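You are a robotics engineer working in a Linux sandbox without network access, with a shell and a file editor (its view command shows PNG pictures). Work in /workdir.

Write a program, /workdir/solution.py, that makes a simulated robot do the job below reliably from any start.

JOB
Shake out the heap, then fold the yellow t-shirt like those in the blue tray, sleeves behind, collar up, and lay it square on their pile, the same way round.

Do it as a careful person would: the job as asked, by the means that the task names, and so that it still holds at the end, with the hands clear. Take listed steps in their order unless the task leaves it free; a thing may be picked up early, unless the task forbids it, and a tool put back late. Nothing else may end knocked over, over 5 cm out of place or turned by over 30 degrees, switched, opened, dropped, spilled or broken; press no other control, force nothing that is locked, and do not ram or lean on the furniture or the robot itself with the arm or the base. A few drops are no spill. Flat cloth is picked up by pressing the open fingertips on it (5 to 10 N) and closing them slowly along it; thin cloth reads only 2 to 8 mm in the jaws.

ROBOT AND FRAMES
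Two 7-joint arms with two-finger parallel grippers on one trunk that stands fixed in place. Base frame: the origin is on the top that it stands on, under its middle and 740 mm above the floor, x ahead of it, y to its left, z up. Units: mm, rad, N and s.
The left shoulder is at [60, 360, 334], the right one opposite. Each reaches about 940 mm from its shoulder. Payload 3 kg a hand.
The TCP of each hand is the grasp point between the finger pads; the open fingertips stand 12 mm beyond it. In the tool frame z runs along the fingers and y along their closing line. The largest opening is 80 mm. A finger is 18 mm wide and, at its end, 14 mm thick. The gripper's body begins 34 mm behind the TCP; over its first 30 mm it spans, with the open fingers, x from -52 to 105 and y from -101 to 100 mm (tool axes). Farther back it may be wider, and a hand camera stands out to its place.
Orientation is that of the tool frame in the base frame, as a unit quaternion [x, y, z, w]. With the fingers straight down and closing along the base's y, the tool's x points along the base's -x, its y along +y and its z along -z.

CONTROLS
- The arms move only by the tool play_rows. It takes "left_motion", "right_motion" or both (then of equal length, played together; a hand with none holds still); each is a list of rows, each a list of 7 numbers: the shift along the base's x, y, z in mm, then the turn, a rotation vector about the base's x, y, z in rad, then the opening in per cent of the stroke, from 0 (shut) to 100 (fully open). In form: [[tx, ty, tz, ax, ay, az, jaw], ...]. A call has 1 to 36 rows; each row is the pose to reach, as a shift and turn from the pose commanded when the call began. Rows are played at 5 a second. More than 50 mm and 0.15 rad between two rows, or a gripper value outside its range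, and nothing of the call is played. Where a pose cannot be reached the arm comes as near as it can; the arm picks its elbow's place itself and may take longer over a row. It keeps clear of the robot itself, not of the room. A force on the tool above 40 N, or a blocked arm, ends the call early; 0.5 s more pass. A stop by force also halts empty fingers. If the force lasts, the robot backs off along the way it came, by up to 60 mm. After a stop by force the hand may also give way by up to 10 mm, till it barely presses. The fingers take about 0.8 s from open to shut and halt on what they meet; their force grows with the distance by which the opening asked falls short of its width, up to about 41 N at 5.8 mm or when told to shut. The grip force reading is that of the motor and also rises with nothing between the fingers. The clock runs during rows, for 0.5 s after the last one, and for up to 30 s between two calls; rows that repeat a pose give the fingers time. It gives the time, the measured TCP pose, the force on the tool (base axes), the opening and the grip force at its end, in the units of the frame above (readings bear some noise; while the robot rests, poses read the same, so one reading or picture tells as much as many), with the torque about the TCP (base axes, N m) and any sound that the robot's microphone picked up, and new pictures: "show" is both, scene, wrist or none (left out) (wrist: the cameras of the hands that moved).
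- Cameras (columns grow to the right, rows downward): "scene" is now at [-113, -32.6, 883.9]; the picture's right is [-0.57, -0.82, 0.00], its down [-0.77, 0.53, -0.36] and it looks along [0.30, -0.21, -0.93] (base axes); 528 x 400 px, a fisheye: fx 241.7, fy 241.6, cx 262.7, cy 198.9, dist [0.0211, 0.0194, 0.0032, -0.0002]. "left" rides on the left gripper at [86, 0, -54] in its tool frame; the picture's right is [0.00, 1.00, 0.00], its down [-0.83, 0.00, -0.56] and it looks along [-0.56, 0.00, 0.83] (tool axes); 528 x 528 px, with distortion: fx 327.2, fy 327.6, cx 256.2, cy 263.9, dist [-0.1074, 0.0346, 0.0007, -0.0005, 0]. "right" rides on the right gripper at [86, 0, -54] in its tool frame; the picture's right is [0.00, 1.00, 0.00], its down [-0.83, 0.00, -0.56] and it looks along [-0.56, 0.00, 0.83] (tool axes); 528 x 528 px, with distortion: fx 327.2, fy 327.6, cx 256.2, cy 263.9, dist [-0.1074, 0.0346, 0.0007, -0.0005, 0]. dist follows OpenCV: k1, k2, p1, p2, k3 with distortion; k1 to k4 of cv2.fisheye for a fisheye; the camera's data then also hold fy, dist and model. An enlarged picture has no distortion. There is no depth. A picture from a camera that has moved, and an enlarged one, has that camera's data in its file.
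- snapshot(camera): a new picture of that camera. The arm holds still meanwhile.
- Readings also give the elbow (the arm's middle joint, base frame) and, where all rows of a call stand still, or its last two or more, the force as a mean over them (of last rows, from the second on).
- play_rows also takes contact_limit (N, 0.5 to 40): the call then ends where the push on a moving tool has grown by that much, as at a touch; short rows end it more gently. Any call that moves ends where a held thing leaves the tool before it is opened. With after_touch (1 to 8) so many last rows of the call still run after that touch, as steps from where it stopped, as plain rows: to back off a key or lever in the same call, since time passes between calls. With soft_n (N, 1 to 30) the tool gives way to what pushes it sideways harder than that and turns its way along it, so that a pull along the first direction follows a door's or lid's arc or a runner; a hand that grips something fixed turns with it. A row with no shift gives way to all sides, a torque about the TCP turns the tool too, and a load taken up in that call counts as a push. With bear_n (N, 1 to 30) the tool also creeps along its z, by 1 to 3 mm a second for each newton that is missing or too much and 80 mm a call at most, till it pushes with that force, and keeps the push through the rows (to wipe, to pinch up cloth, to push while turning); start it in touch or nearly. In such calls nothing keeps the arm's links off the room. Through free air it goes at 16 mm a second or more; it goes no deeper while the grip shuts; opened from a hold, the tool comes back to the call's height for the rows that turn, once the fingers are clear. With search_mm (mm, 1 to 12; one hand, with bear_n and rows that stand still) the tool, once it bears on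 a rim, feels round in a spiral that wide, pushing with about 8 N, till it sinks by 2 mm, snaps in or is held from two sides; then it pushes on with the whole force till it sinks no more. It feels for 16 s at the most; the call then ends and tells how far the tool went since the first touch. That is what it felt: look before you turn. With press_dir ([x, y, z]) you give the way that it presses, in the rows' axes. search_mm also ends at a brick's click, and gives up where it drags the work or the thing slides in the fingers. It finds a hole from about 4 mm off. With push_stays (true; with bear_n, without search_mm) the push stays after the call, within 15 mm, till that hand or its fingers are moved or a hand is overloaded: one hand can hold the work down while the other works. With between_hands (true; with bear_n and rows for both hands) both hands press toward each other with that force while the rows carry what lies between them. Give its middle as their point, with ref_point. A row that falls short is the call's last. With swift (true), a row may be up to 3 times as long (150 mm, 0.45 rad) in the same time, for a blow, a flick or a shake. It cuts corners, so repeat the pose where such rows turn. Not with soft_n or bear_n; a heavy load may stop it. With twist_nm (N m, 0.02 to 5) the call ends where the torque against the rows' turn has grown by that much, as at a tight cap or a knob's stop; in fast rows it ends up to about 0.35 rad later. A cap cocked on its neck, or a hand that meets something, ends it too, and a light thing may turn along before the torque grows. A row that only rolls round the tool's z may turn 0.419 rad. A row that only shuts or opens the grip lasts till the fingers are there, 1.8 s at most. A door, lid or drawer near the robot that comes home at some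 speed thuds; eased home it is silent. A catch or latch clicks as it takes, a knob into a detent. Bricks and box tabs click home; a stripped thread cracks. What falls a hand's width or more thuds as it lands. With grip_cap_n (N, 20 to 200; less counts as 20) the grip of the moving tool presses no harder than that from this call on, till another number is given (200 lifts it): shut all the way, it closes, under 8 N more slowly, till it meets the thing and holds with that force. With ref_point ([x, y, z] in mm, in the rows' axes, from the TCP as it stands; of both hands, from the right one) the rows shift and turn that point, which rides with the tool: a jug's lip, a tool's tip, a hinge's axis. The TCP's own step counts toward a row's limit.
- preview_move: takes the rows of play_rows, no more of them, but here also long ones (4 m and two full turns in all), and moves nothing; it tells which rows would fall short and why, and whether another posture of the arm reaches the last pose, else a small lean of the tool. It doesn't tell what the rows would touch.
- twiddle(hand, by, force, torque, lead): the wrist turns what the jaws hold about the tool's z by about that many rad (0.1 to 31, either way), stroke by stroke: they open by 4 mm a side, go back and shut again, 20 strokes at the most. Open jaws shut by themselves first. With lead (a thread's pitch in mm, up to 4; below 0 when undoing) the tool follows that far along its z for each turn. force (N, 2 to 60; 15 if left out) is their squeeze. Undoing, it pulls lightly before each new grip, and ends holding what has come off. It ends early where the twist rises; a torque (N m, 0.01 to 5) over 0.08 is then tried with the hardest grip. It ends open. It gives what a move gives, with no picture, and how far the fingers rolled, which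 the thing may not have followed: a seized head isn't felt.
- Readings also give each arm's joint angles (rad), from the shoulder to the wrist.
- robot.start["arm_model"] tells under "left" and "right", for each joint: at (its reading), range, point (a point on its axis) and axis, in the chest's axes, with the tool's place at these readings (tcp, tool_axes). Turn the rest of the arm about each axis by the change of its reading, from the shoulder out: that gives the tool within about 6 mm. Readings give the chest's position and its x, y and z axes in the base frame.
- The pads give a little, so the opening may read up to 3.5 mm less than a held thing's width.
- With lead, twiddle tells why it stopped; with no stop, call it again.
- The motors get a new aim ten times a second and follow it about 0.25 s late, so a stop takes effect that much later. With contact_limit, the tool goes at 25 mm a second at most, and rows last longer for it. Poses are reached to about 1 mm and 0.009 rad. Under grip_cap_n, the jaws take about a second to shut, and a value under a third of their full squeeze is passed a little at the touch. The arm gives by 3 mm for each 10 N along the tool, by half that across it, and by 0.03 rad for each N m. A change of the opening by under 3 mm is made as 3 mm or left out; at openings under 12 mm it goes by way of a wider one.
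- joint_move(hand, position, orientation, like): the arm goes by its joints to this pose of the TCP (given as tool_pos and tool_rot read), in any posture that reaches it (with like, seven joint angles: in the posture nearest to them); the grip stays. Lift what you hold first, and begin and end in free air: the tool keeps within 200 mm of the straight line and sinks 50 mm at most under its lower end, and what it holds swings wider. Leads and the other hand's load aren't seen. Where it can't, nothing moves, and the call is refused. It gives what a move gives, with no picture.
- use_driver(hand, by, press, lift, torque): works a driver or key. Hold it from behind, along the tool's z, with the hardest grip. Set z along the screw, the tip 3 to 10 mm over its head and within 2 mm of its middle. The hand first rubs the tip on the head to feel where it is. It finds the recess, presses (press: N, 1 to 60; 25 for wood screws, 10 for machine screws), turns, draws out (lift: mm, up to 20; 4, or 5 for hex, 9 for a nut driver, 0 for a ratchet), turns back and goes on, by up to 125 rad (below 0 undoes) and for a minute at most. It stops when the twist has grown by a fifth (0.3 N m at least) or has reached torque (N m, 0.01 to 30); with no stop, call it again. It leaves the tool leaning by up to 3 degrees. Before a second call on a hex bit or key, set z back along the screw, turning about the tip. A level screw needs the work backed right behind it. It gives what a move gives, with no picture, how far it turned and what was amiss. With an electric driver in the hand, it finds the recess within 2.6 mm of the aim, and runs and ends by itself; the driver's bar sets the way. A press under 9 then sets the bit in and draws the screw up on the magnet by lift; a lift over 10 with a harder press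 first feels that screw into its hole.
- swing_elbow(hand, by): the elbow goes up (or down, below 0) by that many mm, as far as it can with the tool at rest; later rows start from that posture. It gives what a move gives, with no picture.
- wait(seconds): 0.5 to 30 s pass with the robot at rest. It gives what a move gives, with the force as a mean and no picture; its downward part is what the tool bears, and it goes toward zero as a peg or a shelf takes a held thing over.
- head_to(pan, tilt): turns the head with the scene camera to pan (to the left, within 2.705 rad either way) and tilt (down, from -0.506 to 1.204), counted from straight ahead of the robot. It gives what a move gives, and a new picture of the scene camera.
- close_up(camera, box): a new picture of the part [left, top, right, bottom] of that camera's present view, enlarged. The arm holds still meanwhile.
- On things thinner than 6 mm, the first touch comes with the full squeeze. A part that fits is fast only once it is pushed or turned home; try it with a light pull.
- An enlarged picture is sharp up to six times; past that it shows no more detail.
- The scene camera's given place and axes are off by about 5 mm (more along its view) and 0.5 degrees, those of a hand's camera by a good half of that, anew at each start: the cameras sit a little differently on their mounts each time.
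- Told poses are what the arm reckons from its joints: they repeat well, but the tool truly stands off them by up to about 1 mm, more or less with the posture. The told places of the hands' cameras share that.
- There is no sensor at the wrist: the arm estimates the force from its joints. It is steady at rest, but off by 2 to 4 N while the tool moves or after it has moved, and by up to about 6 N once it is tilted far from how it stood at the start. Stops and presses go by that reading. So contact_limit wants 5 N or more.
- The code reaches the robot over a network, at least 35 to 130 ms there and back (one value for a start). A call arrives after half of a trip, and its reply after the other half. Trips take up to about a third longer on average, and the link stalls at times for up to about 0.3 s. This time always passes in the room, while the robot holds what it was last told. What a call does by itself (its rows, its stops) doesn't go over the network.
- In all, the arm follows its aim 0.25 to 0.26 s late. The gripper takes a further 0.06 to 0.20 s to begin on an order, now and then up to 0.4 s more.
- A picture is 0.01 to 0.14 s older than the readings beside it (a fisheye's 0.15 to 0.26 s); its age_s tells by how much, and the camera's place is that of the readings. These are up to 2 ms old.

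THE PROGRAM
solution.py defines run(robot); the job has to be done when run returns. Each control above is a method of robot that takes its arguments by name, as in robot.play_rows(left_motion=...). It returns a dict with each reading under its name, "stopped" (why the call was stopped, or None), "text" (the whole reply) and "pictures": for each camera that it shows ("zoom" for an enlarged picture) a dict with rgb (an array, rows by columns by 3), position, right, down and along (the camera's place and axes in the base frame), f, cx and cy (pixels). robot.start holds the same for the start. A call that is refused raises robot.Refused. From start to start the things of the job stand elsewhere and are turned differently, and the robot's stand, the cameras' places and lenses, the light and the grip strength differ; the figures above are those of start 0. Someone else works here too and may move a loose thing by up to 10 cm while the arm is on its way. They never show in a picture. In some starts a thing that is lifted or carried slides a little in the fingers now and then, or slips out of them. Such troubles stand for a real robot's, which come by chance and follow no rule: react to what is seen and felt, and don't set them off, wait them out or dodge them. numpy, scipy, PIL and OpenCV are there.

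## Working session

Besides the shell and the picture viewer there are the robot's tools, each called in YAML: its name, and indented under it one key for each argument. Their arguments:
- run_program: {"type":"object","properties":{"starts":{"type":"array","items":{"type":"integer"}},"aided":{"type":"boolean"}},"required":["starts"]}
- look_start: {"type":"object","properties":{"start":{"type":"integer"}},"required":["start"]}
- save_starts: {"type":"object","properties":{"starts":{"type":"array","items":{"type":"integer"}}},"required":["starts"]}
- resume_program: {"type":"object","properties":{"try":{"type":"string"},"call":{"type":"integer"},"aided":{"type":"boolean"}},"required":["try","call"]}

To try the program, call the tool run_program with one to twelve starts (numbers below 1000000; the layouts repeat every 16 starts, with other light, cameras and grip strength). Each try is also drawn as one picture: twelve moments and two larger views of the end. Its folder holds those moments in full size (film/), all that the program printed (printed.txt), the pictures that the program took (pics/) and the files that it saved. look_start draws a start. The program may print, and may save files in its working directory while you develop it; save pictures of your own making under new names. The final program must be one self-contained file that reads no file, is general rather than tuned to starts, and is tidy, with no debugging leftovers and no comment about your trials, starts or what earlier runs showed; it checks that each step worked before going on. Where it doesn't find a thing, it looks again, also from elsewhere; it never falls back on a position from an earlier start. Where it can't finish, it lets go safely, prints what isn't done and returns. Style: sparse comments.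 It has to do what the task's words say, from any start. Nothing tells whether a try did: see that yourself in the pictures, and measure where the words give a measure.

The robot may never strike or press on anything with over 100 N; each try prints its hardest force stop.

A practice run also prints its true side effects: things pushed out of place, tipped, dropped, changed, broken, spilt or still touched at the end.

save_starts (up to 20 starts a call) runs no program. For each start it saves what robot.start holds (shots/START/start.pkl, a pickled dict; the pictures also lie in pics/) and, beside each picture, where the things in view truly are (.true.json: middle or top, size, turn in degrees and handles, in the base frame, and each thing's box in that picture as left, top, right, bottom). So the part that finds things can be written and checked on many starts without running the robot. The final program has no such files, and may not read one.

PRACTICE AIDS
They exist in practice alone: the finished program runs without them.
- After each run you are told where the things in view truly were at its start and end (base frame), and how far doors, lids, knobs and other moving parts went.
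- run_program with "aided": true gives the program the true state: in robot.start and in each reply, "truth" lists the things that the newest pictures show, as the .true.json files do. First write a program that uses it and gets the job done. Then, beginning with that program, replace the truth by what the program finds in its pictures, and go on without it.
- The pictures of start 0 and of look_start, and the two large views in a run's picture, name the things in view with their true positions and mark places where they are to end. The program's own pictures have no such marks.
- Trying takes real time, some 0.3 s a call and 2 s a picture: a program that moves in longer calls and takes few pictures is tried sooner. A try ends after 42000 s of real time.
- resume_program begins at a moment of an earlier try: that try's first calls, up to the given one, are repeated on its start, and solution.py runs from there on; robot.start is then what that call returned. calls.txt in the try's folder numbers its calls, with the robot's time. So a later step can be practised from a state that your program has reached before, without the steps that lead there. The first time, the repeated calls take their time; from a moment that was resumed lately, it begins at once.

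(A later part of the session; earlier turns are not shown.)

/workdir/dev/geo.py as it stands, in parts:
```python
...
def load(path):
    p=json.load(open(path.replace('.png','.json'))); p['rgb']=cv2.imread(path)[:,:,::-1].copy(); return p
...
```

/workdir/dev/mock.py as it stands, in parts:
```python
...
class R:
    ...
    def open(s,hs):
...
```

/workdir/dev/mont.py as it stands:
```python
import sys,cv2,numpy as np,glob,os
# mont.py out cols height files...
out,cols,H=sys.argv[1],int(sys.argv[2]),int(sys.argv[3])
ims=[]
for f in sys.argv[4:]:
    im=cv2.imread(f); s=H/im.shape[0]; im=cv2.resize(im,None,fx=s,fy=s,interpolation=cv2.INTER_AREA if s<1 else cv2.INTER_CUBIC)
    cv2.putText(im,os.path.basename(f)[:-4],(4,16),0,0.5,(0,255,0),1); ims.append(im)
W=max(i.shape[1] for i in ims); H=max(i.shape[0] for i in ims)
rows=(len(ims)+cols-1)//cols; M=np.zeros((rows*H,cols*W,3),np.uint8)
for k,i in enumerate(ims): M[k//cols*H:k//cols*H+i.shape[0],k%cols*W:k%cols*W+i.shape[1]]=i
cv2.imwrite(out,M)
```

```bash
cd /workdir; cat src/a_see.py
```

```text
"""Shake out the yellow t-shirt, fold it and lay it on the pile in the blue tray."""
from contextlib import suppress

import cv2
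import numpy as np
from scipy.ndimage import binary_fill_holes, gaussian_filter1d
from scipy.spatial import cKDTree
from scipy.spatial.transform import Rotation

HANDS = ("left", "right")
OTHER = {"left": "right", "right": "left"}
SIDE = {"left": 1.0, "right": -1.0}
SHOULDER = {"left": np.array([60.0, 360.0]), "right": np.array([60.0, -360.0])}
POST = np.array([30.0, 0.0])
UP = np.array([0.0, 0.0, 1.0])

# Half of the flat shirt's outline: across from the middle, and along from the collar's top.
HALF_SHIRT = np.array([(0, -6), (40, -5), (52, 0), (62, -10), (136, -41), (197, -69), (250, -105),
                       (202, -188), (160, -180), (160, -420), (0, -420)], float)
SHIRT_LENGTH = 420.0


class Setback(Exception):
    """A step did not work; the job is taken up again from what is seen."""


def vec(*parts):
    return np.hstack(parts).astype(float)


def unit(v):
    return v / (np.linalg.norm(v, axis=-1, keepdims=True) + 1e-9)


def heading(v):
    return np.degrees(np.arctan2(v[..., 1], v[..., 0]))


def direction(degrees):
    a = np.radians(degrees)
    return np.stack([np.cos(a), np.sin(a)], -1)


def left_of(v):
    return np.stack([-v[..., 1], v[..., 0]], -1)


def wrap(degrees):
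    return (degrees + 180) % 360 - 180


def resample(polygon, step):
    """Evenly spaced points of a closed outline, anticlockwise, with their outward normals."""
    if np.sum(left_of(polygon) * np.roll(polygon, -1, 0)) < 0:
        polygon = polygon[::-1]
    closed = np.vstack([polygon, polygon[:1]])
    run = np.r_[0, np.cumsum(np.linalg.norm(np.diff(closed, axis=0), axis=1))]
    at = np.linspace(0, run[-1], max(8, int(run[-1] / step)), endpoint=False)
    points = np.stack([np.interp(at, run, closed[:, k]) for k in (0, 1)], 1)
    smooth = gaussian_filter1d(points, 5 / step, axis=0, mode="wrap")
    return points, -left_of(unit(np.roll(smooth, -1, 0) - np.roll(smooth, 1, 0)))


class Frame:
    """A place on the table with a collar direction; arrays give many frames at once."""

    def __init__(self, origin, angle):
        self.origin, self.angle = np.asarray(origin, float), angle
        self.along = direction(angle)
        self.across = -left_of(self.along)

    def world(self, u, v):
        return self.origin + u * self.across + v * self.along

    def local(self, points):
        return np.stack([(points - self.origin) @ self.across, (points - self.origin) @ self.along], -1)


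def project(picture, points):
    """Pixels of base-frame points; those that the camera cannot see come out negative."""
    axes = np.array([picture["right"], picture["down"], picture["along"]], float)
    x, y, z = np.moveaxis((points - np.asarray(picture["position"], float)) @ axes.T, -1, 0)
    k = picture.get("dist")
    if picture.get("model") == "fisheye":
        r = np.hypot(x, y) + 1e-9
        t = np.arctan2(r, z)
        scale = t * (1 + t**2 * (k[0] + t**2 * (k[1] + t**2 * (k[2] + t**2 * k[3])))) / r
        u, v, seen = x * scale, y * scale, t < 1.15
    else:
        u, v = x / np.maximum(z, 1.0), y / np.maximum(z, 1.0)
        r2 = np.minimum(u * u + v * v, 3.0)
        seen = (z > 1) & (r2 < 2.2)
        if k is not None and len(k):
            radial = 1 + r2 * (k[0] + r2 * (k[1] + r2 * k[4]))
            u, v = (u * radial + 2 * k[2] * u * v + k[3] * (r2 + 2 * u * u),
                    v * radial + k[2] * (r2 + 2 * v * v) + 2 * k[3] * u * v)
    pixels = np.stack([u * picture["f"] + picture["cx"], v * picture.get("fy", picture["f"]) + picture["cy"]], -1)
    pixels[~seen] = -1e4
    return pixels


class View:
    """A picture redrawn to scale on a plane, with the colours that matter picked out."""

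    def __init__(self, picture, origin, axes, low, high, res):
        self.picture, self.origin, self.axes = picture, np.asarray(origin, float), np.asarray(axes, float)
        self.low, self.res = np.asarray(low, float), res
        grid = np.stack(np.meshgrid(*(np.arange(a, b, res) for a, b in zip(low, high))), -1)
        pixels = project(picture, self.origin + grid @ self.axes).astype(np.float32)
        rows, columns = picture["rgb"].shape[:2]
        self.seen = np.all((pixels >= 0) & (pixels <= [columns - 1, picture.get("last_row", rows - 1)]), -1)
        smooth = cv2.GaussianBlur(np.asarray(picture["rgb"], np.float32), (0, 0), 0.8)
        self.rgb = cv2.remap(smooth, pixels[..., 0], pixels[..., 1], cv2.INTER_LINEAR) + 4
        r, g, b = np.moveaxis(self.rgb, -1, 0)
        self.yellow = self.seen & (b < 0.585 * g) & (r > 0.93 * g) & (r < 1.6 * g) & (g > 22)
        self.blue = self.seen & (b > 1.35 * r) & (g > 1.3 * r)
        self.red = self.seen & (r > 1.9 * g) & (r > 45)
        self.navy = self.seen & (b > 1.17 * g) & (g < 1.3 * r) & (b > 1.0 * r)

    @classmethod
    def level(cls, picture, centre, half, z=3.0, res=2.0):
        return cls(picture, z * UP, np.eye(3)[:2], np.subtract(centre, half), np.add(centre, half), res)

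    @classmethod
    def upright(cls, picture, foot, sideways, half, bottom, top, res=2.0):
        return cls(picture, vec(foot[:2], 0), [vec(sideways, 0), UP], (-half, bottom), (half, top), res)

    def points(self, mask):
        return self.low + self.res * np.argwhere(mask)[:, ::-1]

    def grid(self):
        return self.points(np.ones_like(self.seen)).reshape(*self.seen.shape, 2)

    def blobs(self, mask, least, bridge=6.0):
        """Connected parts of a mask with at least that area, holes filled, largest first."""
        size = 2 * int(round(bridge / self.res / 2)) + 1
        mask = cv2.morphologyEx(mask.astype(np.uint8), cv2.MORPH_OPEN, np.ones((2, 2), np.uint8))
        mask = cv2.morphologyEx(mask, cv2.MORPH_CLOSE, cv2.getStructuringElement(cv2.MORPH_ELLIPSE, (size, size)))
        _, labels, stats, _ = cv2.connectedComponentsWithStats(mask)
        areas = stats[1:, cv2.CC_STAT_AREA] * self.res**2
        return [Blob(self, binary_fill_holes(labels == k + 1)) for k in np.argsort(-areas) if areas[k] >= least]

    def cloths(self, least=5000, within=True):
        near = cv2.dilate(self.yellow.astype(np.uint8), np.ones((int(50 / self.res),) * 2, np.uint8)) > 0
        return self.blobs((self.yellow | (self.red | self.navy) & near) & within, least)


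class Blob:
    def __init__(self, view, mask):
        self.view, self.mask = view, mask
        self.points = view.points(mask)
        self.centre = self.points.mean(0)
        self.area = len(self.points) * view.res**2
        contour = max(cv2.findContours(mask.astype(np.uint8), cv2.RETR_EXTERNAL, cv2.CHAIN_APPROX_NONE)[0], key=len)
        self.outline, self.normals = resample(view.low + view.res * contour[:, 0].astype(float), 3.0)
        rim = cv2.dilate(mask.astype(np.uint8), np.ones((5, 5), np.uint8)) > 0
        self.whole = view.seen[rim].all() and not (rim[[0, -1]].any() or rim[:, [0, -1]].any())
        self.motif = view.points(mask & (view.red | view.navy))
        self.shows_motif = len(self.motif) * view.res**2 > 150

    def holds(self, points):
        column, row = np.moveaxis(np.round((points - self.view.low) / self.view.res).astype(int), -1, 0)
        rows, columns = self.mask.shape
        return self.mask[row.clip(0, rows - 1), column.clip(0, columns - 1)]

    def box(self, collar=None):
        """Frame and size (across, along) of the tightest rectangle, headed most nearly that way."""
        centre, size, angle = cv2.minAreaRect(self.outline.astype(np.float32))
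        if collar is None:
            collar = angle if size[0] > size[1] else angle + 90
        turns = int(round(wrap(collar - angle) / 90))
        return Frame(centre, angle + 90 * turns), np.array(size if turns % 2 else size[::-1])


SHIRT, SHIRT_NORMALS = resample(np.vstack([HALF_SHIRT, HALF_SHIRT[-2:0:-1] * [-1, 1]]), 14.0)
YOKE = SHIRT[:, 1] > -62
SHIRT_MAP = cv2.fillPoly(np.zeros((220, 260), np.uint8), [np.round((SHIRT + [260, 430]) / 2).astype(np.int32)], 1) > 0
SHIRT_DOTS = np.argwhere(SHIRT_MAP[4::8, 4::8])[:, ::-1] * 16.0 + 8 - [260, 430]


def in_shirt(points):
    column, row = np.moveaxis(((points + [260, 430]) / 2).astype(int), -1, 0)
    return SHIRT_MAP[row.clip(0, 219), column.clip(0, 259)]


class ShirtFit:
    """The shirt's outline laid over a blob; the shirt may be flat or lie doubled along one line."""

    def __init__(self, blob):
        self.blob = blob
        frames, matches = self.align()
        strength = matches @ (1.0 + YOKE)
        rated = []
        for k in np.argsort(-strength):
            if len(rated) < 14 and all(np.linalg.norm(frames[k].origin - frames[j].origin) > 12 for *_, j in rated):
                overlap = self.overlap_of(frames[k])
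                rated.append((overlap + 0.15 * matches[k, YOKE].mean(), overlap, k))
        _, self.overlap, best = max(rated)
        self.frame, match = frames[best], matches[best]
        self.outline = self.frame.local(blob.outline)
        self.yoke, self.body = match[YOKE].mean(), match[SHIRT[:, 1] < -205].mean()
        self.match = match  #DEV

    def align(self):
        """Try the collar all round the blob and slide each try onto the edges near it."""
        outline, normals = self.blob.outline, self.blob.normals
        tree = cKDTree(outline)
        seeds = np.arange(0, len(outline), 7)
        chord = outline[(seeds + 42) % len(outline)] - outline[(seeds - 42) % len(outline)]
        origin, angle = outline[seeds].copy(), heading(chord) - 90
        for sigma in (30, 24, 18, 14, 12, 10, 9, 8):
            frames = Frame(origin[:, None], angle[:, None])
            points = frames.world(SHIRT[:, :1], SHIRT[:, 1:])
            facing = frames.world(SHIRT_NORMALS[:, :1], SHIRT_NORMALS[:, 1:]) - frames.origin
            distance, nearest = tree.query(points)
            normal = normals[nearest]
            match = np.exp(-0.5 * (distance / sigma)**2) * (np.sum(facing * normal, -1) > 0.6)
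            weight = match * (1 + YOKE)
            lever = np.sum(left_of(points - frames.origin) * normal, -1) / 200
            rows = np.concatenate([normal, lever[..., None]], -1)
            miss = np.sum((outline[nearest] - points) * normal, -1)
            system = np.einsum("sp,spi,spj->sij", weight, rows, rows) + 0.3 * np.eye(3)
            step = np.linalg.solve(system, np.einsum("sp,spi->si", weight * miss, rows)[..., None])[..., 0]
            origin, angle = origin + step[:, :2], angle + np.degrees(step[:, 2] / 200)
        return [Frame(o, a) for o, a in zip(origin, angle)], match

    def overlap_of(self, frame):
        """Share of area in common with the shirt, doubled along whichever side of the blob suits best."""
        step = int(16 / self.blob.view.res)
        grid = np.zeros_like(self.blob.mask)
        grid[::step, ::step] = True
        dots = frame.local(self.blob.view.points(grid & self.blob.mask))
        outward = direction(np.arange(0, 360, 5.0))[:, None]
        crease = np.percentile(np.sum(dots * outward, -1), 97.5, axis=1)[:, None] + 5
        crease[0] = 1e4
        mirrored = dots + 2 * (crease - np.sum(dots * outward, -1))[..., None] * outward
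        explained = (in_shirt(dots) | in_shirt(mirrored)).mean(1)
        beyond = np.maximum(np.sum(SHIRT_DOTS * outward, -1) - crease, 0)
        doubled = SHIRT_DOTS - 2 * beyond[..., None] * outward
        covered = self.blob.holds(frame.world(doubled[..., :1], doubled[..., 1:])).mean(1)
        collar_kept = beyond[:, SHIRT_DOTS[:, 1] > -45].max(1) < 12
        return np.max(explained * covered * collar_kept)

    def edge_near(self, u, v):
        return self.blob.outline[np.argmin(np.linalg.norm(self.outline - [u, v], axis=1))]


class Table:
    """The free part of the top: inside its edges, clear of the tray and of the robot's own feet."""

    def __init__(self, view, tray):
        self.tray = tray
        towards = tray.across * np.sign(tray.across @ (tray.origin - POST))
        self.edges = [(towards, towards @ tray.origin - 90)]
        grid = view.grid()
        logs = np.log(cv2.GaussianBlur(view.rgb, (0, 0), 0.8))
        tone = np.dstack([logs[..., 0] - logs[..., 1], logs[..., 2] - logs[..., 1], 0.35 * logs[..., 1]])
        things = cv2.dilate((view.yellow | view.blue | ~view.seen).astype(np.uint8), np.ones((9, 9), np.uint8)) > 0
        sample = ~things & (np.abs(grid[..., 0] - 290) < 140) & (np.abs(grid[..., 1]) < 170)
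        wood = ~things & (np.linalg.norm(tone[..., :2] - np.median(tone[sample][:, :2], 0), axis=-1) < 0.1)
        wood &= (grid[..., 0] > 140) & (grid @ towards < self.edges[0][1])
        layers = np.dstack([tone, wood]).astype(np.float32)
        for angle in (tray.angle, tray.angle + 180, heading(towards)):
            self.find_edge(view, layers, angle)

    def find_edge(self, view, layers, angle):
        """Add the nearest long, sharp, straight border of the wood that faces about that way."""
        offsets, run = np.arange(330.0, 850, 4), np.arange(-800.0, 800, 8)
        angles = angle + np.arange(-7, 7.1, 1)
        counts, shares = [], []
        for outward in direction(angles):
            where = (offsets[:, None, None] * outward + run[:, None] * left_of(outward) - view.low) / view.res
            band = cv2.remap(layers, *np.moveaxis(where.astype(np.float32), -1, 0), cv2.INTER_LINEAR)
            inner, outer = np.roll(band, 2, 0), np.roll(band, -2, 0)
            wood = np.roll(band[..., 3], 4, 0) > 0.9
            sharp = wood & (np.linalg.norm((inner - outer)[..., :3], axis=-1) > 0.05)
            counts.append(sharp.sum(1))
            shares.append(sharp.sum(1) / (wood.sum(1) + 8))
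        score = np.array(counts) * (np.array(shares) > 0.55)
        score[:, :4] = score[:, -2:] = 0
        found = np.flatnonzero(score.max(0) >= 22)
        if len(found):
            near = score[:, found[0]:found[0] + 10]
            turn, offset = np.unravel_index(np.argmax(near), near.shape)
            self.edges.append((direction(angles[turn]), offsets[found[0] + offset]))

    def room(self, points):
        """How far points lie inside the free part."""
        gaps = [offset - points @ outward for outward, offset in self.edges]
        gaps += [np.linalg.norm(points - foot, axis=-1) - 105 for foot in SHOULDER.values()]
        gaps += [np.linalg.norm(points - POST, axis=-1) - 65, points[..., 0] - 40, self.from_pile(points) - 20]
        return np.min(gaps, 0)

    def from_pile(self, points):
        return np.linalg.norm(np.maximum(np.abs(self.tray.local(points)) - [100, 120], 0), axis=-1)


def find_piles(view):
    """Yellow cloth with a blue rim round it, the best rimmed first."""
    near_blue = cv2.dilate(view.blue.astype(np.uint8), np.ones((int(44 / view.res),) * 2, np.uint8))
    rim = Blob(view, near_blue > 0) if near_blue.any() else None
    piles = []
    for part in view.blobs(view.blue, 1200, bridge=44):
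        centre, size, angle = cv2.minAreaRect(part.points.astype(np.float32))
        inside = np.all(np.abs(Frame(centre, angle + 90).local(view.grid())) < np.array(size) / 2 + 20, -1)
        piles += [(rim.holds(cloth.outline).mean(), cloth) for cloth in view.cloths(12000, inside)[:1]]
    return [cloth for rimmed, cloth in sorted(piles, key=lambda p: -p[0] * p[1].area) if rimmed > 0.25]


def collar_frame(blob):
    """Frame and size of a folded shirt that lies face up: its motif is at the end away from the collar."""
    frame, size = blob.box()
    if blob.shows_motif and frame.local(blob.motif)[:, 1].mean() > 0:
        frame = Frame(frame.origin, frame.angle + 180)
    return frame, size
```

```bash
cd /workdir; cat src/d_dev.py; echo ----; cat src/e_var.py; echo ----; cat dev/build.sh dev/r.sh dev/s.sh dev/e.py dev/mock.py; ls runs; nproc; free -g
```

```text
# ---- development harness ----
import os, time, traceback, pickle
_LOG = open("log.txt", "w"); _T0 = time.time(); _S = {"n": 0, "truth": None, "clock": 0, "calls": 0, "setbacks": 0}
class _Quit(Exception): pass
def note(*a): print("[%d %.0fs]" % (_S["calls"], _S["clock"]), *a, file=_LOG, flush=True)
def _save(tag, im):
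    _S["n"] += 1; cv2.imwrite("d%02d_%s.png" % (_S["n"], tag), im)
def draw(tag, blob, fit=None, marks=(), upright=False):
    if blob is None: return
    v = blob.view
    if not upright:
        c = (blob.outline.min(0) + blob.outline.max(0)) / 2; h = max(np.ptp(blob.outline, axis=0).max() / 2 + 30, 170)
        v = View.level(v.picture, c, (h, h), v.origin[2], h / 200)
    o = np.clip(v.rgb, 0, 255).astype(np.uint8)[:, :, ::-1].copy(); o[~v.seen] //= 2
    px = lambda q: tuple(((q - v.low) / v.res).astype(int).tolist())
    for q in blob.outline[::3]: cv2.circle(o, px(q), 0, (255, 255, 255), -1)
    if fit is not None:
        for q, m in zip(fit.frame.world(SHIRT[:, :1], SHIRT[:, 1:]), fit.match): cv2.circle(o, px(q), 1, (0, int(255 * m), int(255 * (1 - m))), -1)
    for q in marks: cv2.circle(o, px(q), 3, (255, 0, 255), -1)
    _save(tag, np.ascontiguousarray(o[::-1] if upright else np.rot90(o)[:, ::-1]))
    t = _S["truth"] or {}
    note("draw", _S["n"], tag, t.get("own_corners"), t.get("neck"), t.get("top_z"), t.get("lies_open"))
def peek(job, tag, camera=None, point=None, half=300):
    a = job.arms
    if camera: _save(tag, a.picture(camera)["rgb"][:, :, ::-1]); return
    if point is None:
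        hs = [h for h in HANDS if a.aim[h][6] == 0] or HANDS
        point = np.mean([a.place(h) for h in hs], 0); point[2] = max(point[2] - 120, 0)
    _save(tag, a.enlarged(job.scene, point, half)["rgb"][:, :, ::-1])
    t = _S["truth"] or {}
    note("peek", _S["n"], tag, t.get("own_corners"), t.get("neck"), t.get("top_z"))
def profile(blob, frame):
    q = frame.local(blob.outline)
    note("profile", [(int(b[:, 0].min()), int(b[:, 0].max())) for b in (q[np.abs(q[:, 1] - v) < 12] for v in (-40, -100, -170, -240, -310, -390)) if len(b)], "v", int(q[:, 1].min()), int(q[:, 1].max()))
def peek_other(job, hand): pass
def setback_hook(job):
    _S["setbacks"] += 1
    if job.scene is not None: peek(job, "setback", half=400)
    if _S["setbacks"] > LIMITS["setbacks"]: raise _Quit()
def _elbow(h, r):
    e = (np.array(r[h + "_elbow"][:2]) - SHOULDER[h]) * [1, SIDE[h]]
    return "(%d,%d)" % ((e[1] - e[0]) / 2**.5, e[1])
class _Proxy:
    def __init__(s, robot): s.r = robot; s.start = robot.start; s.Refused = robot.Refused; s.see(robot.start)
    def see(s, r):
        for t in r.get("truth") or []:
            if t["name"] == "yellow t-shirt": _S["truth"] = t
        _S["clock"] = r.get("clock", _S["clock"])
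    def __getattr__(s, name):
        def f(**k):
            if _S["clock"] > LIMITS["clock"] or time.time() - _T0 > LIMITS["real"]: raise _Quit()
            try: r = getattr(s.r, name)(**k)
            except s.Refused as e: note("REFUSED", name, e); raise
            _S["calls"] += 1; s.see(r)
            extra = [l for l in r.get("text", "").split("\n") if l and not l.startswith(("left_", "right_", "clock", "chest", "head pan", "left joints", "right joints", "pictures", "truth", "stops so far", "taken", "stopped in")) and "times; it has" not in l]
            extra = [l for l in extra if not l.startswith(("played", "every row"))]
            if extra or r.get("stopped"): note("  TEXT", name, r.get("stopped"), " | ".join(extra)[:400])
            if name in ("play_rows", "joint_move", "swing_elbow"):
                note("  mv %.0f" % (time.time() - _T0), *["%s %s F%s g%.1f q%s e%s" % (h[0], np.round(r[h + "_tool_pos"]).astype(int).tolist(), np.round(r[h + "_ft_force"]).astype(int).tolist(), r[h + "_finger_gap"], np.round(r[h + "_joint angles"], 1).tolist(), _elbow(h, r)) for h in HANDS if h + "_motion" in k or k.get("hand") == h])
            return r
        return f
_run = run
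def run(robot):
    try: start = int(os.getcwd().split("start")[-1].split("_")[0])
    except ValueError: start = -1
    number = int(os.path.basename(os.getcwd())[:3]) if os.path.basename(os.getcwd())[:3].isdigit() else 0
    v = VARIANTS.get("run%d" % number, VARIANTS.get(start, {})); P.update(v); note("start", start, v, time.strftime("%H:%M:%S"))
    try: globals().get("dev_main", _run)(_Proxy(robot)); note("END")
    except _Quit: note("QUIT"); print("quit")
    except Exception: note(traceback.format_exc()); print("EXC")
----
LIMITS = dict(setbacks=0, clock=330, real=6000)
VARIANTS = {}
def _job(robot, name):
    job = Job(robot); f = "/workdir/dev/state_%s.pkl" % name
    if os.path.exists(f):
        d = pickle.load(open(f, "rb"))
        job.scene, job.pile, job.pile_size, job.pile_top, job.pile_hand = d["scene"], Frame(*d["pile"]), d["size"], d["top"], d["hand"]
        job.table = Table.__new__(Table); job.table.tray, job.table.edges = job.pile, d["edges"]
        job.shirt_at = np.array(_S["truth"]["middle"][:2]) if _S["truth"] and "middle" in _S["truth"] else np.array([430.0, 20])
    else:
        job.survey()
        try: pickle.dump(dict(scene=job.scene, pile=(job.pile.origin, job.pile.angle), size=job.pile_size, top=job.pile_top, hand=job.pile_hand, edges=job.table.edges), open(f, "wb"))
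        except OSError as e: note("no save", e)
    for h in HANDS:
        if job.arms.gap(h) < 25: job.arms.aim[h][6] = 0
    return job
def _state(job):
    blob = job.see_shirt(); fit = ShirtFit(blob)
    note("shirt area", int(blob.area), blob.shows_motif, "fit %.2f yoke %.2f body %.2f" % (fit.overlap, fit.yoke, fit.body), fit.frame.origin.round(), round(fit.frame.angle)); draw("state", blob, fit)
    return fit
def dev_main(robot):
    job = _job(robot, "12"); job.shirt_at = np.array([420.0, 30]); job.table.edges[0] = (job.table.edges[0][0], 492)
    job.stack(job.fold_across(Frame((567, -133), -48.0)))
----
#!/bin/sh
cd /workdir
if [ "$1" = final ]; then cat src/a_see.py src/b_move.py src/c_job.py | grep -v '#DEV$' > solution.py
else cat src/a_see.py src/b_move.py src/c_job.py src/d_dev.py src/e_var.py > solution.py; fi
python3 -m py_compile solution.py && wc -l solution.py
#!/bin/sh
# r.sh run cols height [grep -v pattern]: compact log + montage
cd /workdir; dev/s.sh $1; cd runs/$1; python3 ../../dev/mont.py ../../view/m.png $2 $3 $(ls d*.png | grep -v "${4:-xxx}")
#!/bin/sh
for d in "$@"; do echo "== $d"; grep -v ' mv \| draw \| peek \| tip \| start \| TEXT play_rows stopped\|TEXT play_rows None [lr][a-z]* hand: *$' /workdir/runs/$d/log.txt | sed 's/shirt area/A/; s/SETBACK/SB/; s/the force on the tool passed.*/FORCE/' | cut -c1-130 | tr '\n' ' '; echo; done
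import sys,re
for f in sys.argv[1:]:
    out=[];tag=''
    for l in open(f):
        l=l.split('] ',1)[1].strip()
        if l.startswith('mv'):
            out.append(tag+':'+' '.join(h+e for h,e in re.findall(r'([lr]) \[[^\]]*\] F\[[^\]]*\] g\S+ q\[[^\]]*\] e(\([^)]*\))',l)))
        elif l.startswith(('start','SETBACK','TEXT','swing','REFUSED')): out.append('\n'+l[:170]+'\n')
        else: tag=l[:6]
    print(' '.join(out))
import sys,os,pickle,json,glob,numpy as np,cv2,importlib.util,time
sys.path.insert(0,'/workdir/dev')
from kin import Arm
from scipy.spatial.transform import Rotation as Rot
st=int(sys.argv[1]); L=st%16; face=int(sys.argv[2]) if len(sys.argv)>2 else 1
d=f'/tmp/mock/m_start{st}'; os.system(f'rm -rf {d}'); os.makedirs(d); os.chdir(d)
sp=importlib.util.spec_from_file_location('S','/workdir/solution.py'); S=importlib.util.module_from_spec(sp); sp.loader.exec_module(S)
LAY={0:(550,160,47,271,30,500),1:(479,-511,-43,397,-196,550),2:(747,453,47,454,375,480),3:(410,-444,-44,345,-93,534),4:(406,-439,-46,334,-119,542),5:(815,385,47,490,325,490),6:(820,360,47,515,283,490),7:(489,753,91,322,470,710),8:(420,-425,-41,330,-91,534),9:(815,415,47,519,374,490),10:(509,543,93,364,270,710),11:(392,-452,-44,345,-105,534),12:(354,-483,-43,362,-110,534),13:(525,535,89,348,249,726),14:(421,648,93,377,376,720),15:(531,117,42,189,78,475)}[L]
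F=S.Frame(LAY[:2],LAY[2]+90)
def rect(F,w,l,z): return np.array([S.vec(F.world(u*w/2,v*l/2),z) for u,v in((1,1),(1,-1),(-1,-1),(-1,1))])
TPL=np.vstack([S.HALF_SHIRT,S.HALF_SHIRT[-2:0:-1]*[-1,1]]); ROC=np.array([(0,-102),(15,-130),(30,-202),(-30,-202),(-15,-130)],float)
Y,N=(200,160,50),(60,65,100)
def lift(P,z=3): return np.c_[P,np.full(len(P),z)]
def fold(polys,p,n):
    out=[]
    for P in polys:
        Q=S.resample(P,4)[0]; s=(Q-p)@n
        if (s<0).sum()>2: out.append(Q-np.maximum(s,0)[:,None]*n*1.0 if 0 else Q[s<=0])
        if (s>0).sum()>2: out.append((Q-2*s[:,None]*n)[s>0])
    return out
class R:
    class Refused(Exception): pass
    def __init__(s):
        s.s0=pickle.load(open(f'/workdir/shots/{L}/start.pkl','rb')); s.arm={h:Arm(h) for h in S.HANDS}
        s.p={h:np.array(s.s0[h+'_tool_pos']) for h in S.HANDS}; s.R={h:Rot.from_quat(s.s0[h+'_tool_rot']) for h in S.HANDS}; s.j=dict(left=100,right=100)
        for h in S.HANDS: s.arm[h].q=np.array(s.s0[h+'_joint angles'])
        s.t=0; s.pan=0; s.state='heap'; s.polys=[]; s.motif=None; s.held={}; s.L=385; s.start=s.read(); s.worst={}
    def read(s,**k):
        r=dict(stopped=None,text='',clock=s.t,pictures={},**k)
        for h in S.HANDS: r.update({h+'_elbow':s.arm[h].fk(s.arm[h].q)[2][3].tolist(),h+'_tool_pos':s.p[h].tolist(),h+'_tool_rot':s.R[h].as_quat().tolist(),h+'_finger_gap':max(s.j[h]*.8,3.),h+'_ft_force':[0,0,0],h+'_joint angles':s.arm[h].q.tolist()})
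        return r
    def preview_move(s,**k): r=s.read(); r['text']='every row is in reach'; return r
    def play_rows(s,swift=False,bear_n=0,press_dir=0,**k):
        M={h:np.array(k[h+'_motion']) for h in S.HANDS if h+'_motion' in k}; n=len(next(iter(M.values()))); assert 1<=n<=36
        p0,R0=dict(s.p),dict(s.R); lim=3 if swift else 1; prev=dict(s.p)
        for i in range(n):
            for h,m in M.items():
                assert len(m)==n
                p=p0[h]+m[i,:3]; Rr=Rot.from_rotvec(m[i,3:6])*R0[h]
                assert np.linalg.norm(p-s.p[h])<=50*lim and (Rr*s.R[h].inv()).magnitude()<=.15*lim,(h,i,p-s.p[h],(Rr*s.R[h].inv()).magnitude())
                e,mg=s.arm[h].move(p,Rr.as_matrix(),False)
                if e>3 or mg<0.05: s.worst[(S._S['calls']+1,h)]=(p.round().tolist(),round(e),round(mg,2),s.arm[h].q.round(1).tolist())
                s.p[h],s.R[h]=p,Rr; el=(s.arm[h].fk(s.arm[h].q)[2][3][:2]-S.SHOULDER[h])*[1,S.SIDE[h]]; w=(el[1]-el[0])/2**.5
                if w>85: s.worst[(S._S['calls']+1,h,'elbow')]=(p.round().tolist(),round(w))
            closed=[h for h,m in M.items() if m[i,6]==0 and s.j[h]>0]; opened=[h for h,m in M.items() if m[i,6]>0 and s.j[h]==0]
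            for h,m in M.items(): s.j[h]=m[i,6]
            if closed: s.close(closed)
            if opened: s.open(opened)
            elif len(s.held)==2 and s.p['left'][2]>150: s.high=(s.p['left']+s.p['right'])[:2]/2
        s.t+=0.6+0.22*n; return s.read()
    def close(s,hs):
        for h in hs: s.held[h]=s.p[h].copy()
        if s.state=='heap': s.state='hang'
        elif s.state=='hang': s.state='diag'; s.last=hs[0]
        elif s.state=='laid': s.state='shoulders'
    def open(s,hs):
        l,r=s.p['left'][:2],s.p['right'][:2]; mid=(l+r)/2
        if s.state=='diag' and len(hs)==1: s.state='hang'; s.L=475
        elif s.state in('diag','shoulders'):
            c=S.left_of(S.unit(l-r)); c=c*np.sign(c@(mid-s.high))
            if s.state=='diag':
                A,B=np.array([-150,-405.]),np.array([235,-115.]); e=S.unit(B-A); nrm=-S.left_of(e); w=S.unit(s.p[s.last][:2]-mid)
                T=lambda P:mid+((P-(A+B)/2)@e)[:,None]*w+((P-(A+B)/2)@nrm)[:,None]*c
                s.polys=[T(P) for P in fold([TPL],A+10*nrm,nrm)]; s.motif=T(ROC); s.state='laid'
            else:
                f=S.Frame(mid+62*c,S.heading(c)); s.polys=[f.world(TPL[:,:1],TPL[:,1:])]; s.motif=None; s.state='flat'
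        elif s.state=='flat' and len(hs)==2:
            a,b=s.held['left'][:2],l; s.polys=fold(s.polys,(a+b)/2,S.unit(a-b))
        elif s.state=='flat': s.polys=[]
        for h in hs: s.held.pop(h,None)
    def render(s,c,shape):
        im=np.full((*shape,3),(120,110,110),np.uint8); far=S.direction(LAY[2]+90) if LAY[2]<0 else -S.direction(LAY[2]+90)
        T=S.Frame(far*(LAY[5]-400),S.heading(far)); Pf=lambda P:F.world(P[:,:1],P[:,1:]+114)
        items=[(rect(T,2000,800,0),(200,160,120)),(rect(F,230,290,8),(90,165,195)),(rect(F,189,229,10),Y),(rect(F,189,229,46),Y),(lift(Pf(ROC),46),N)]
        if s.state=='heap': items.append((lift(np.array(LAY[3:5])+100*S.direction(np.arange(0,360,20.)),40),Y))
        elif s.state=='hang':
            p=s.p[next(iter(s.held))]; a=S.vec(S.left_of(S.unit(p[:2]-c['position'][:2])),0); items.append((np.array([p,p+50*a-(s.L-80)*S.UP,p-s.L*S.UP+[15,-12,0],p-50*a-(s.L-80)*S.UP]),Y))
        elif s.state in('shoulders','diag'):
            l,r=s.p['left'],s.p['right']; items.append((np.array([l,r,r-360*S.UP,l-360*S.UP]),Y))
            if face<0: items.append(((l+r)/2+np.c_[ROC[:,0]*0,ROC[:,0],ROC[:,1]+50],N))
        else:
            items+=[(lift(P),Y) for P in s.polys]
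            if s.motif is not None: items.append((lift(s.motif),N))
        for P,col in items:
            Q=np.vstack([np.linspace(a,b,max(2,int(np.linalg.norm(a-b)/30))) for a,b in zip(P,np.roll(P,-1,0))]); U=S.project(c,Q); U=U[U[:,0]>-9e3]
            if len(U)>2: cv2.fillPoly(im,[np.round(U*8).astype(np.int32)],col,cv2.LINE_AA,3)
        return dict(c,rgb=im)
    def scene(s):
        al=np.r_[S.direction(np.degrees(s.pan))*np.cos(.95),-np.sin(.95)]; r=np.r_[-S.left_of(S.direction(np.degrees(s.pan))),0]
        return dict(s.s0['pictures']['scene'],position=np.array([-100,0,890.]),along=al,right=r,down=np.cross(al,r))
    def head_to(s,pan,tilt): s.pan=pan; s.t+=1.4; r=s.read(); r['pictures']['scene']=s.render(s.scene(),(400,528)); return r
    def snapshot(s,camera):
        r=s.read(); s.t+=.1
        if camera=='scene': r['pictures']['scene']=s.render(s.scene(),(400,528)); return r
        Q=s.R[camera]; c=dict(s.s0['pictures'][camera],position=s.p[camera]+Q.apply([86,0,-54]),right=Q.apply([0,1,0]),down=Q.apply([-.829,0,-.559]),along=Q.apply([-.559,0,.829]))
        r['pictures'][camera]=s.render(c,(528,528)); return r
    def close_up(s,camera,box):
        c=s.scene(); m=np.array([box[0]+box[2],box[1]+box[3]])/2-[c['cx'],c['cy']]; t=np.linalg.norm(m)/c['f']; m=S.unit(m)
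        al=np.cos(t)*c['along']+np.sin(t)*(m[0]*c['right']+m[1]*c['down']); rt=S.unit(np.cross(c['down'],al))
        z=dict(position=c['position'],along=al,right=rt,down=np.cross(al,rt),f=264/np.tan((box[2]-box[0])/2/c['f']),cx=264,cy=264)
        r=s.read(); r['pictures']['zoom']=s.render(z,(528,528)); return r
r=R(); S.LIMITS['real']=1e9; S.run(r)
log=open('log.txt').read()
print('==',st,face,'t=%.0f'%r.t,[l.split('] ',1)[-1] for l in log.split('\n') if any(k in l for k in(' place ','SETBACK','carry cost','END','QUIT'))])
if 'Traceback' in log: print(log[log.index('Traceback'):][-900:])
for k,v in list(r.worst.items())[:4]: print('   IK',k,str(v).replace('np.float64',''))
003_start10
004_start0
004_start13
004_start3
004_start6
005_start10
005_start13
005_start14
005_start7
006_start7
007_start10
007_start13
007_start14
007_start23
007_start26
007_start29
007_start30
007_start7
008_start1
008_start10
008_start12
008_start13
008_start14
008_start2
008_start3
008_start4
008_start5
008_start7
008_start8
008_start9
009_start1
009_start11
009_start12
009_start3
009_start4
009_start8
010_start1
010_start10
010_start12
010_start13
010_start14
010_start2
010_start3
010_start4
010_start5
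010_start7
010_start8
010_start9
011_start12
012_start10
013_start12
014_start12
015_start12
016_start12
017_start12
2
               total        used        free      shared  buff/cache   available
Mem:               3           0           3           0           0           3
Swap:              0           0           0
```

```bash
cd /workdir; ls runs/017_start12 runs/017_start12/film; cat runs/017_start12/printed.txt | head -30; dev/r.sh 017_start12 4 380
```

```text
runs/017_start12:
calls.txt
d01_strip.png
d02_pinch.png
d03_pinch.png
d04_over.png
d05_parcel.png
d06_parcel.png
d07_pinch.png
d08_lifting.png
d09_lifting.png
d10_lifted.png
d11_carried.png
d12_edge.png
d13_placed.png
d14_final.png
d15_final.png
film
film.png
log.txt
pics
printed.txt
solution.py

runs/017_start12/film:
00_125s.png
01_132s.png
02_132s.png
03_140s.png
04_140s.png
05_149s.png
06_149s.png
07_158s.png
08_158s.png
09_167s.png
10_167s.png
11_170s.png
== 017_start12
[2 126s] profile [(-87, 86), (-86, 85), (-85, 87), (-83, 90), (-77, 90), (-83, 91)] v -434 2 [2 126s] strip [179. 437.] [8 140s] slide 40 [12 144s] parcel [183. 212.] 133 [358.  95.] [13 144s] carry cost 65 [424.  25.] [ 302. -523.] 43 -44 [33 170s] END 
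```

View /workdir/view/m.png

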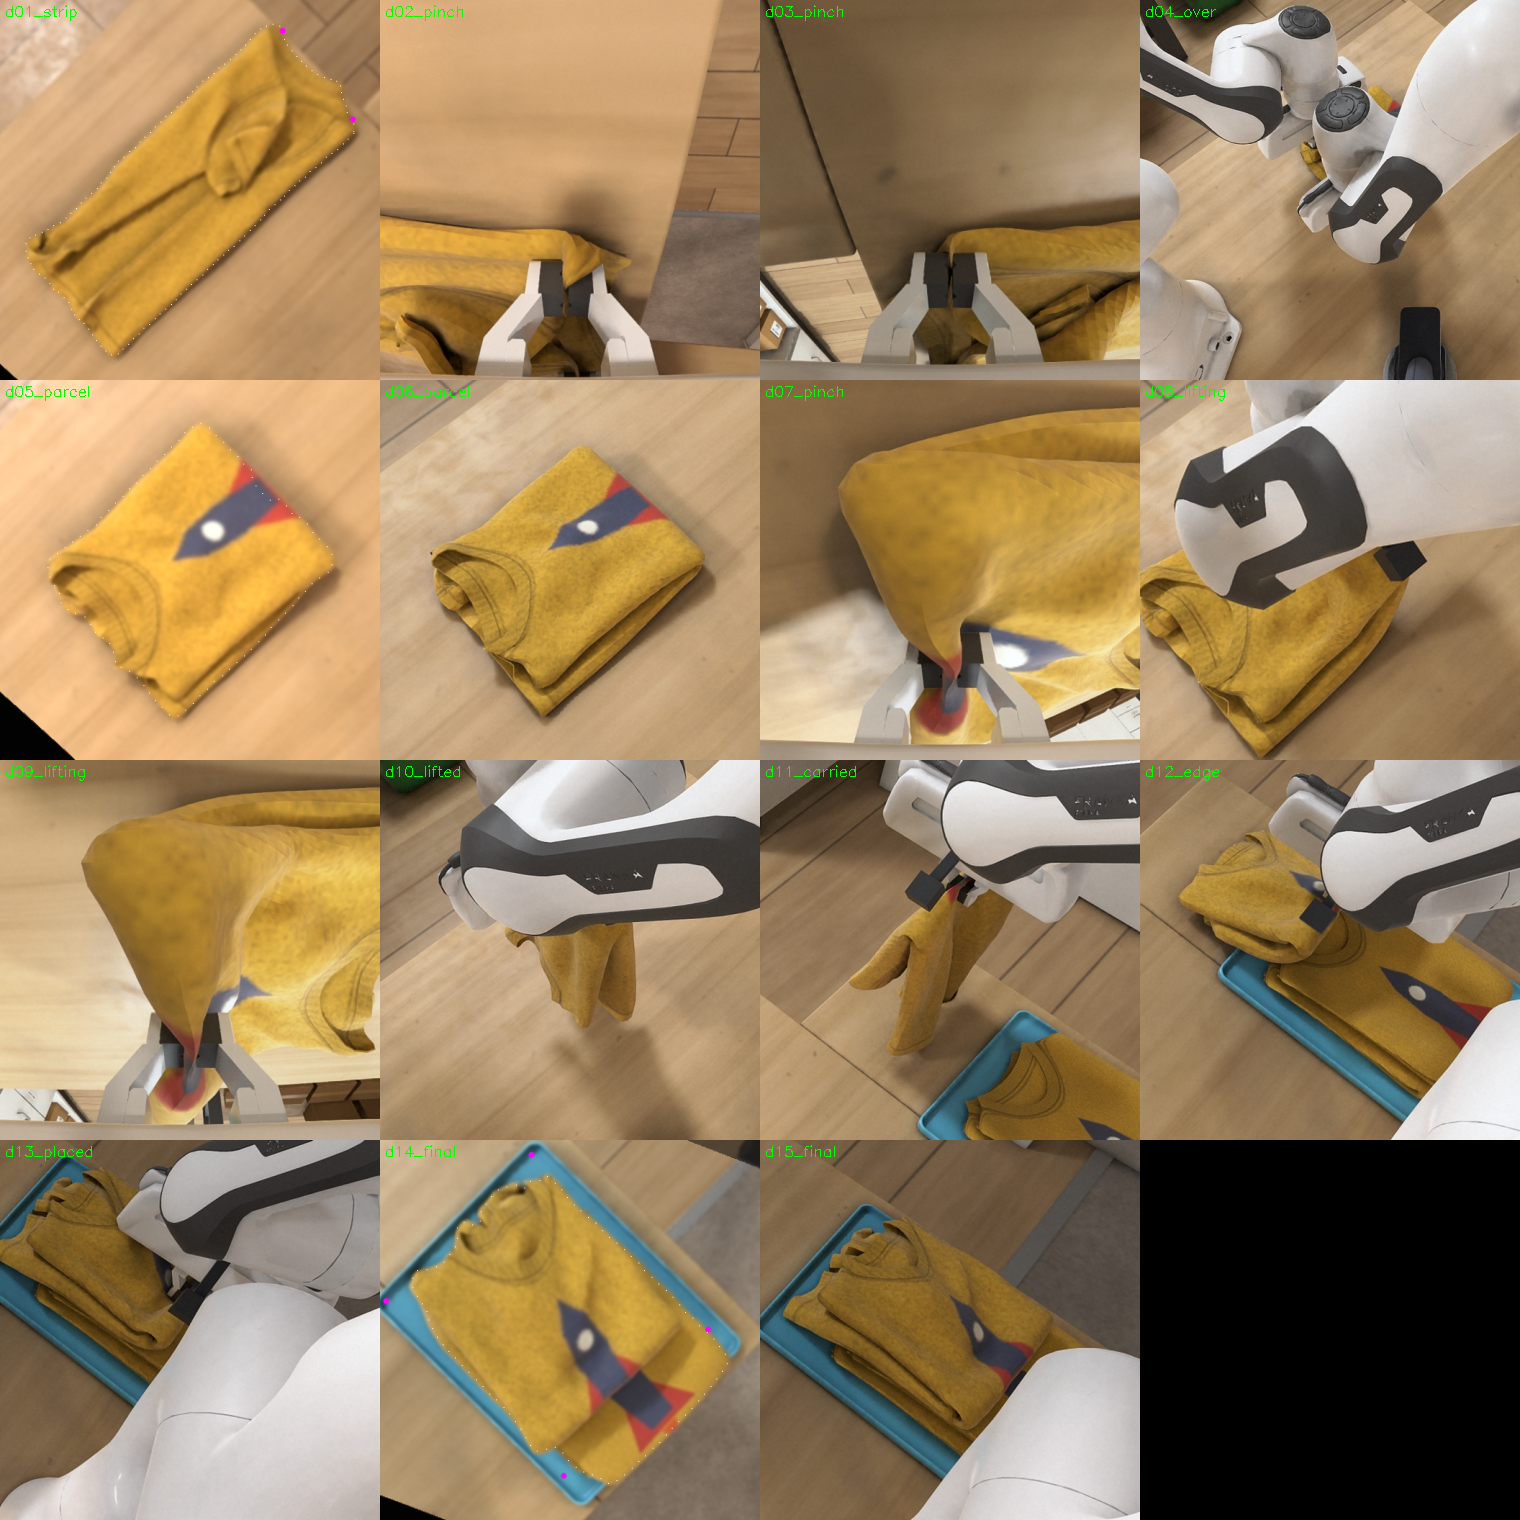

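View /workdir/start0/pics/000_scene.png

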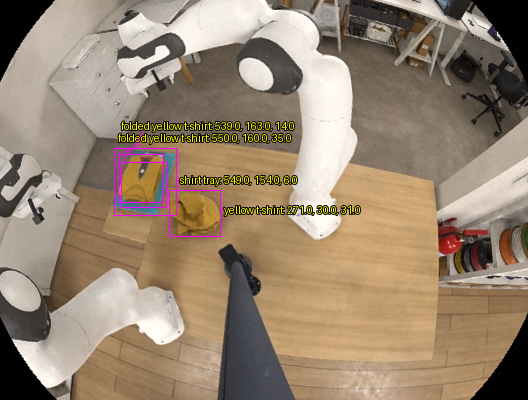

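```bash
cd /workdir; grep -v ' mv ' runs/017_start12/log.txt | cut -c1-260; tail -32 runs/017_start12/calls.txt | cut -c1-150; python3 - <<'E'
import json,glob
f=glob.glob('/workdir/shots/12/**/*.true.json',recursive=True); print(f)
print(json.dumps(json.load(open(f[0])))[:2500])
E
```

```text
[0 0s] start 12 {} 02:43:49
[2 126s] profile [(-87, 86), (-86, 85), (-85, 87), (-83, 90), (-77, 90), (-83, 91)] v -434 2
[2 126s] strip [179. 437.]
[2 126s] draw 1 strip [[254.0, 168.0, 24.0], [325.0, 227.0, 32.0], [471.0, -17.0, 30.0], [465.0, -58.0, 18.0]] [571.0, -107.0, 2.0] 48.0 0.48
[8 140s] slide 40
[9 140s] peek 4 over [[270.0, 152.0, 19.0], [343.0, 212.0, 19.0], [386.0, 81.0, 5.0], [341.0, 80.0, 16.0]] [344.0, 142.0, 24.0] 39.0
[12 144s] parcel [183. 212.] 133 [358.  95.]
[12 144s] draw 5 parcel [[270.0, 154.0, 17.0], [326.0, 212.0, 12.0], [386.0, 81.0, 5.0], [342.0, 80.0, 17.0]] [316.0, 179.0, 22.0] 47.0 0.24
[13 144s] peek 6 parcel [[270.0, 154.0, 17.0], [326.0, 212.0, 12.0], [386.0, 81.0, 5.0], [342.0, 80.0, 17.0]] [316.0, 179.0, 22.0] 47.0
[13 144s] carry cost 65 [424.  25.] [ 302. -523.] 43 -44
[19 152s] peek 8 lifting [[266.0, 156.0, 16.0], [325.0, 216.0, 12.0], [384.0, 86.0, 14.0], [339.0, 83.0, 16.0]] [314.0, 181.0, 21.0] 92.0
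[22 154s] peek 10 lifted [[308.0, 134.0, 61.0], [330.0, 172.0, 56.0], [328.0, 145.0, 207.0], [297.0, 130.0, 187.0]] [317.0, 181.0, 105.0] 288.0
[24 158s] peek 11 carried [[516.0, -304.0, 35.0], [552.0, -322.0, 31.0], [523.0, -319.0, 182.0], [507.0, -291.0, 162.0]] [557.0, -312.0, 80.0] 264.0
[26 160s] peek 12 edge [[488.0, -321.0, 4.0], [534.0, -342.0, 8.0], [439.0, -404.0, 59.0], [435.0, -365.0, 49.0]] [530.0, -341.0, 30.0] 129.0
[28 162s] peek 13 placed [[425.0, -394.0, 27.0], [455.0, -423.0, 30.0], [340.0, -496.0, 56.0], [337.0, -459.0, 64.0]] [434.0, -440.0, 79.0] 92.0
[31 167s] draw 14 final [[424.0, -395.0, 22.0], [455.0, -425.0, 27.0], [342.0, -492.0, 58.0], [339.0, -455.0, 65.0]] [436.0, -437.0, 75.0] 89.0 0.23
[33 170s] peek 15 final [[424.0, -395.0, 22.0], [455.0, -425.0, 27.0], [342.0, -492.0, 58.0], [339.0, -455.0, 65.0]] [436.0, -437.0, 75.0] 89.0
[33 170s] END
90 125.8 s snapshot
91 131.5 s play_rows
92 133.9 s play_rows
93 135.7 s play_rows
94 135.8 s snapshot
95 135.9 s snapshot
96 139.5 s play_rows
97 139.7 s close_up
98 141.7 s play_rows
99 143.6 s play_rows
100 143.7 s snapshot
101 143.9 s close_up
102 146.3 s play_rows
103 149.1 s play_rows
104 150.3 s play_rows
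105 150.4 s snapshot
106 152.1 s play_rows
107 152.2 s close_up
108 152.4 s snapshot
109 154.2 s play_rows
110 154.3 s close_up
111 157.6 s play_rows
112 157.7 s close_up
113 160.2 s play_rows
114 160.3 s close_up
115 162.5 s play_rows
116 162.7 s close_up
117 165.4 s play_rows
118 167.2 s play_rows
119 167.3 s snapshot
120 169.6 s play_rows
121 169.7 s close_up
['/workdir/shots/12/pics/000_scene.true.json', '/workdir/shots/12/pics/000_right.true.json', '/workdir/shots/12/pics/000_left.true.json']
{"time_s": 0.0, "things": [{"name": "yellow t-shirt", "centre": [362.0, -110.0, 31.0], "corners": [[314.0, -201.0, 13.0], [430.0, -207.0, 3.0], [455.0, -64.0, 17.0], [285.0, -29.0, 49.0]], "top_z": 96.0, "own_corners": [[405.0, -104.0, 2.0], [358.0, -141.0, 1.0], [327.0, -196.0, 1.0], [367.0, -50.0, 1.0]], "lies_open": 0.2, "neck": [312.0, -141.0, 22.0], "box": [171, 158, 217, 210]}, {"name": "folded yellow t-shirt", "centre": [354.0, -483.0, 35.0], "size": [189.0, 229.0, 21.0], "yaw": -43.0, "tilt": 0, "foot_top_z": [25.0, 46.0], "box": [235, 116, 287, 148]}, {"name": "folded yellow t-shirt", "centre": [358.0, -473.0, 14.0], "size": [189.0, 229.0, 21.0], "yaw": -46.0, "tilt": 0, "foot_top_z": [2.0, 26.0], "box": [234, 126, 256, 152]}, {"name": "shirt tray", "centre": [349.0, -482.0, 6.0], "size": [230.0, 290.0, 12.0], "yaw": -45.0, "tilt": 0, "foot_top_z": [0.0, 12.0], "box": [226, 116, 294, 159]}]}
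```

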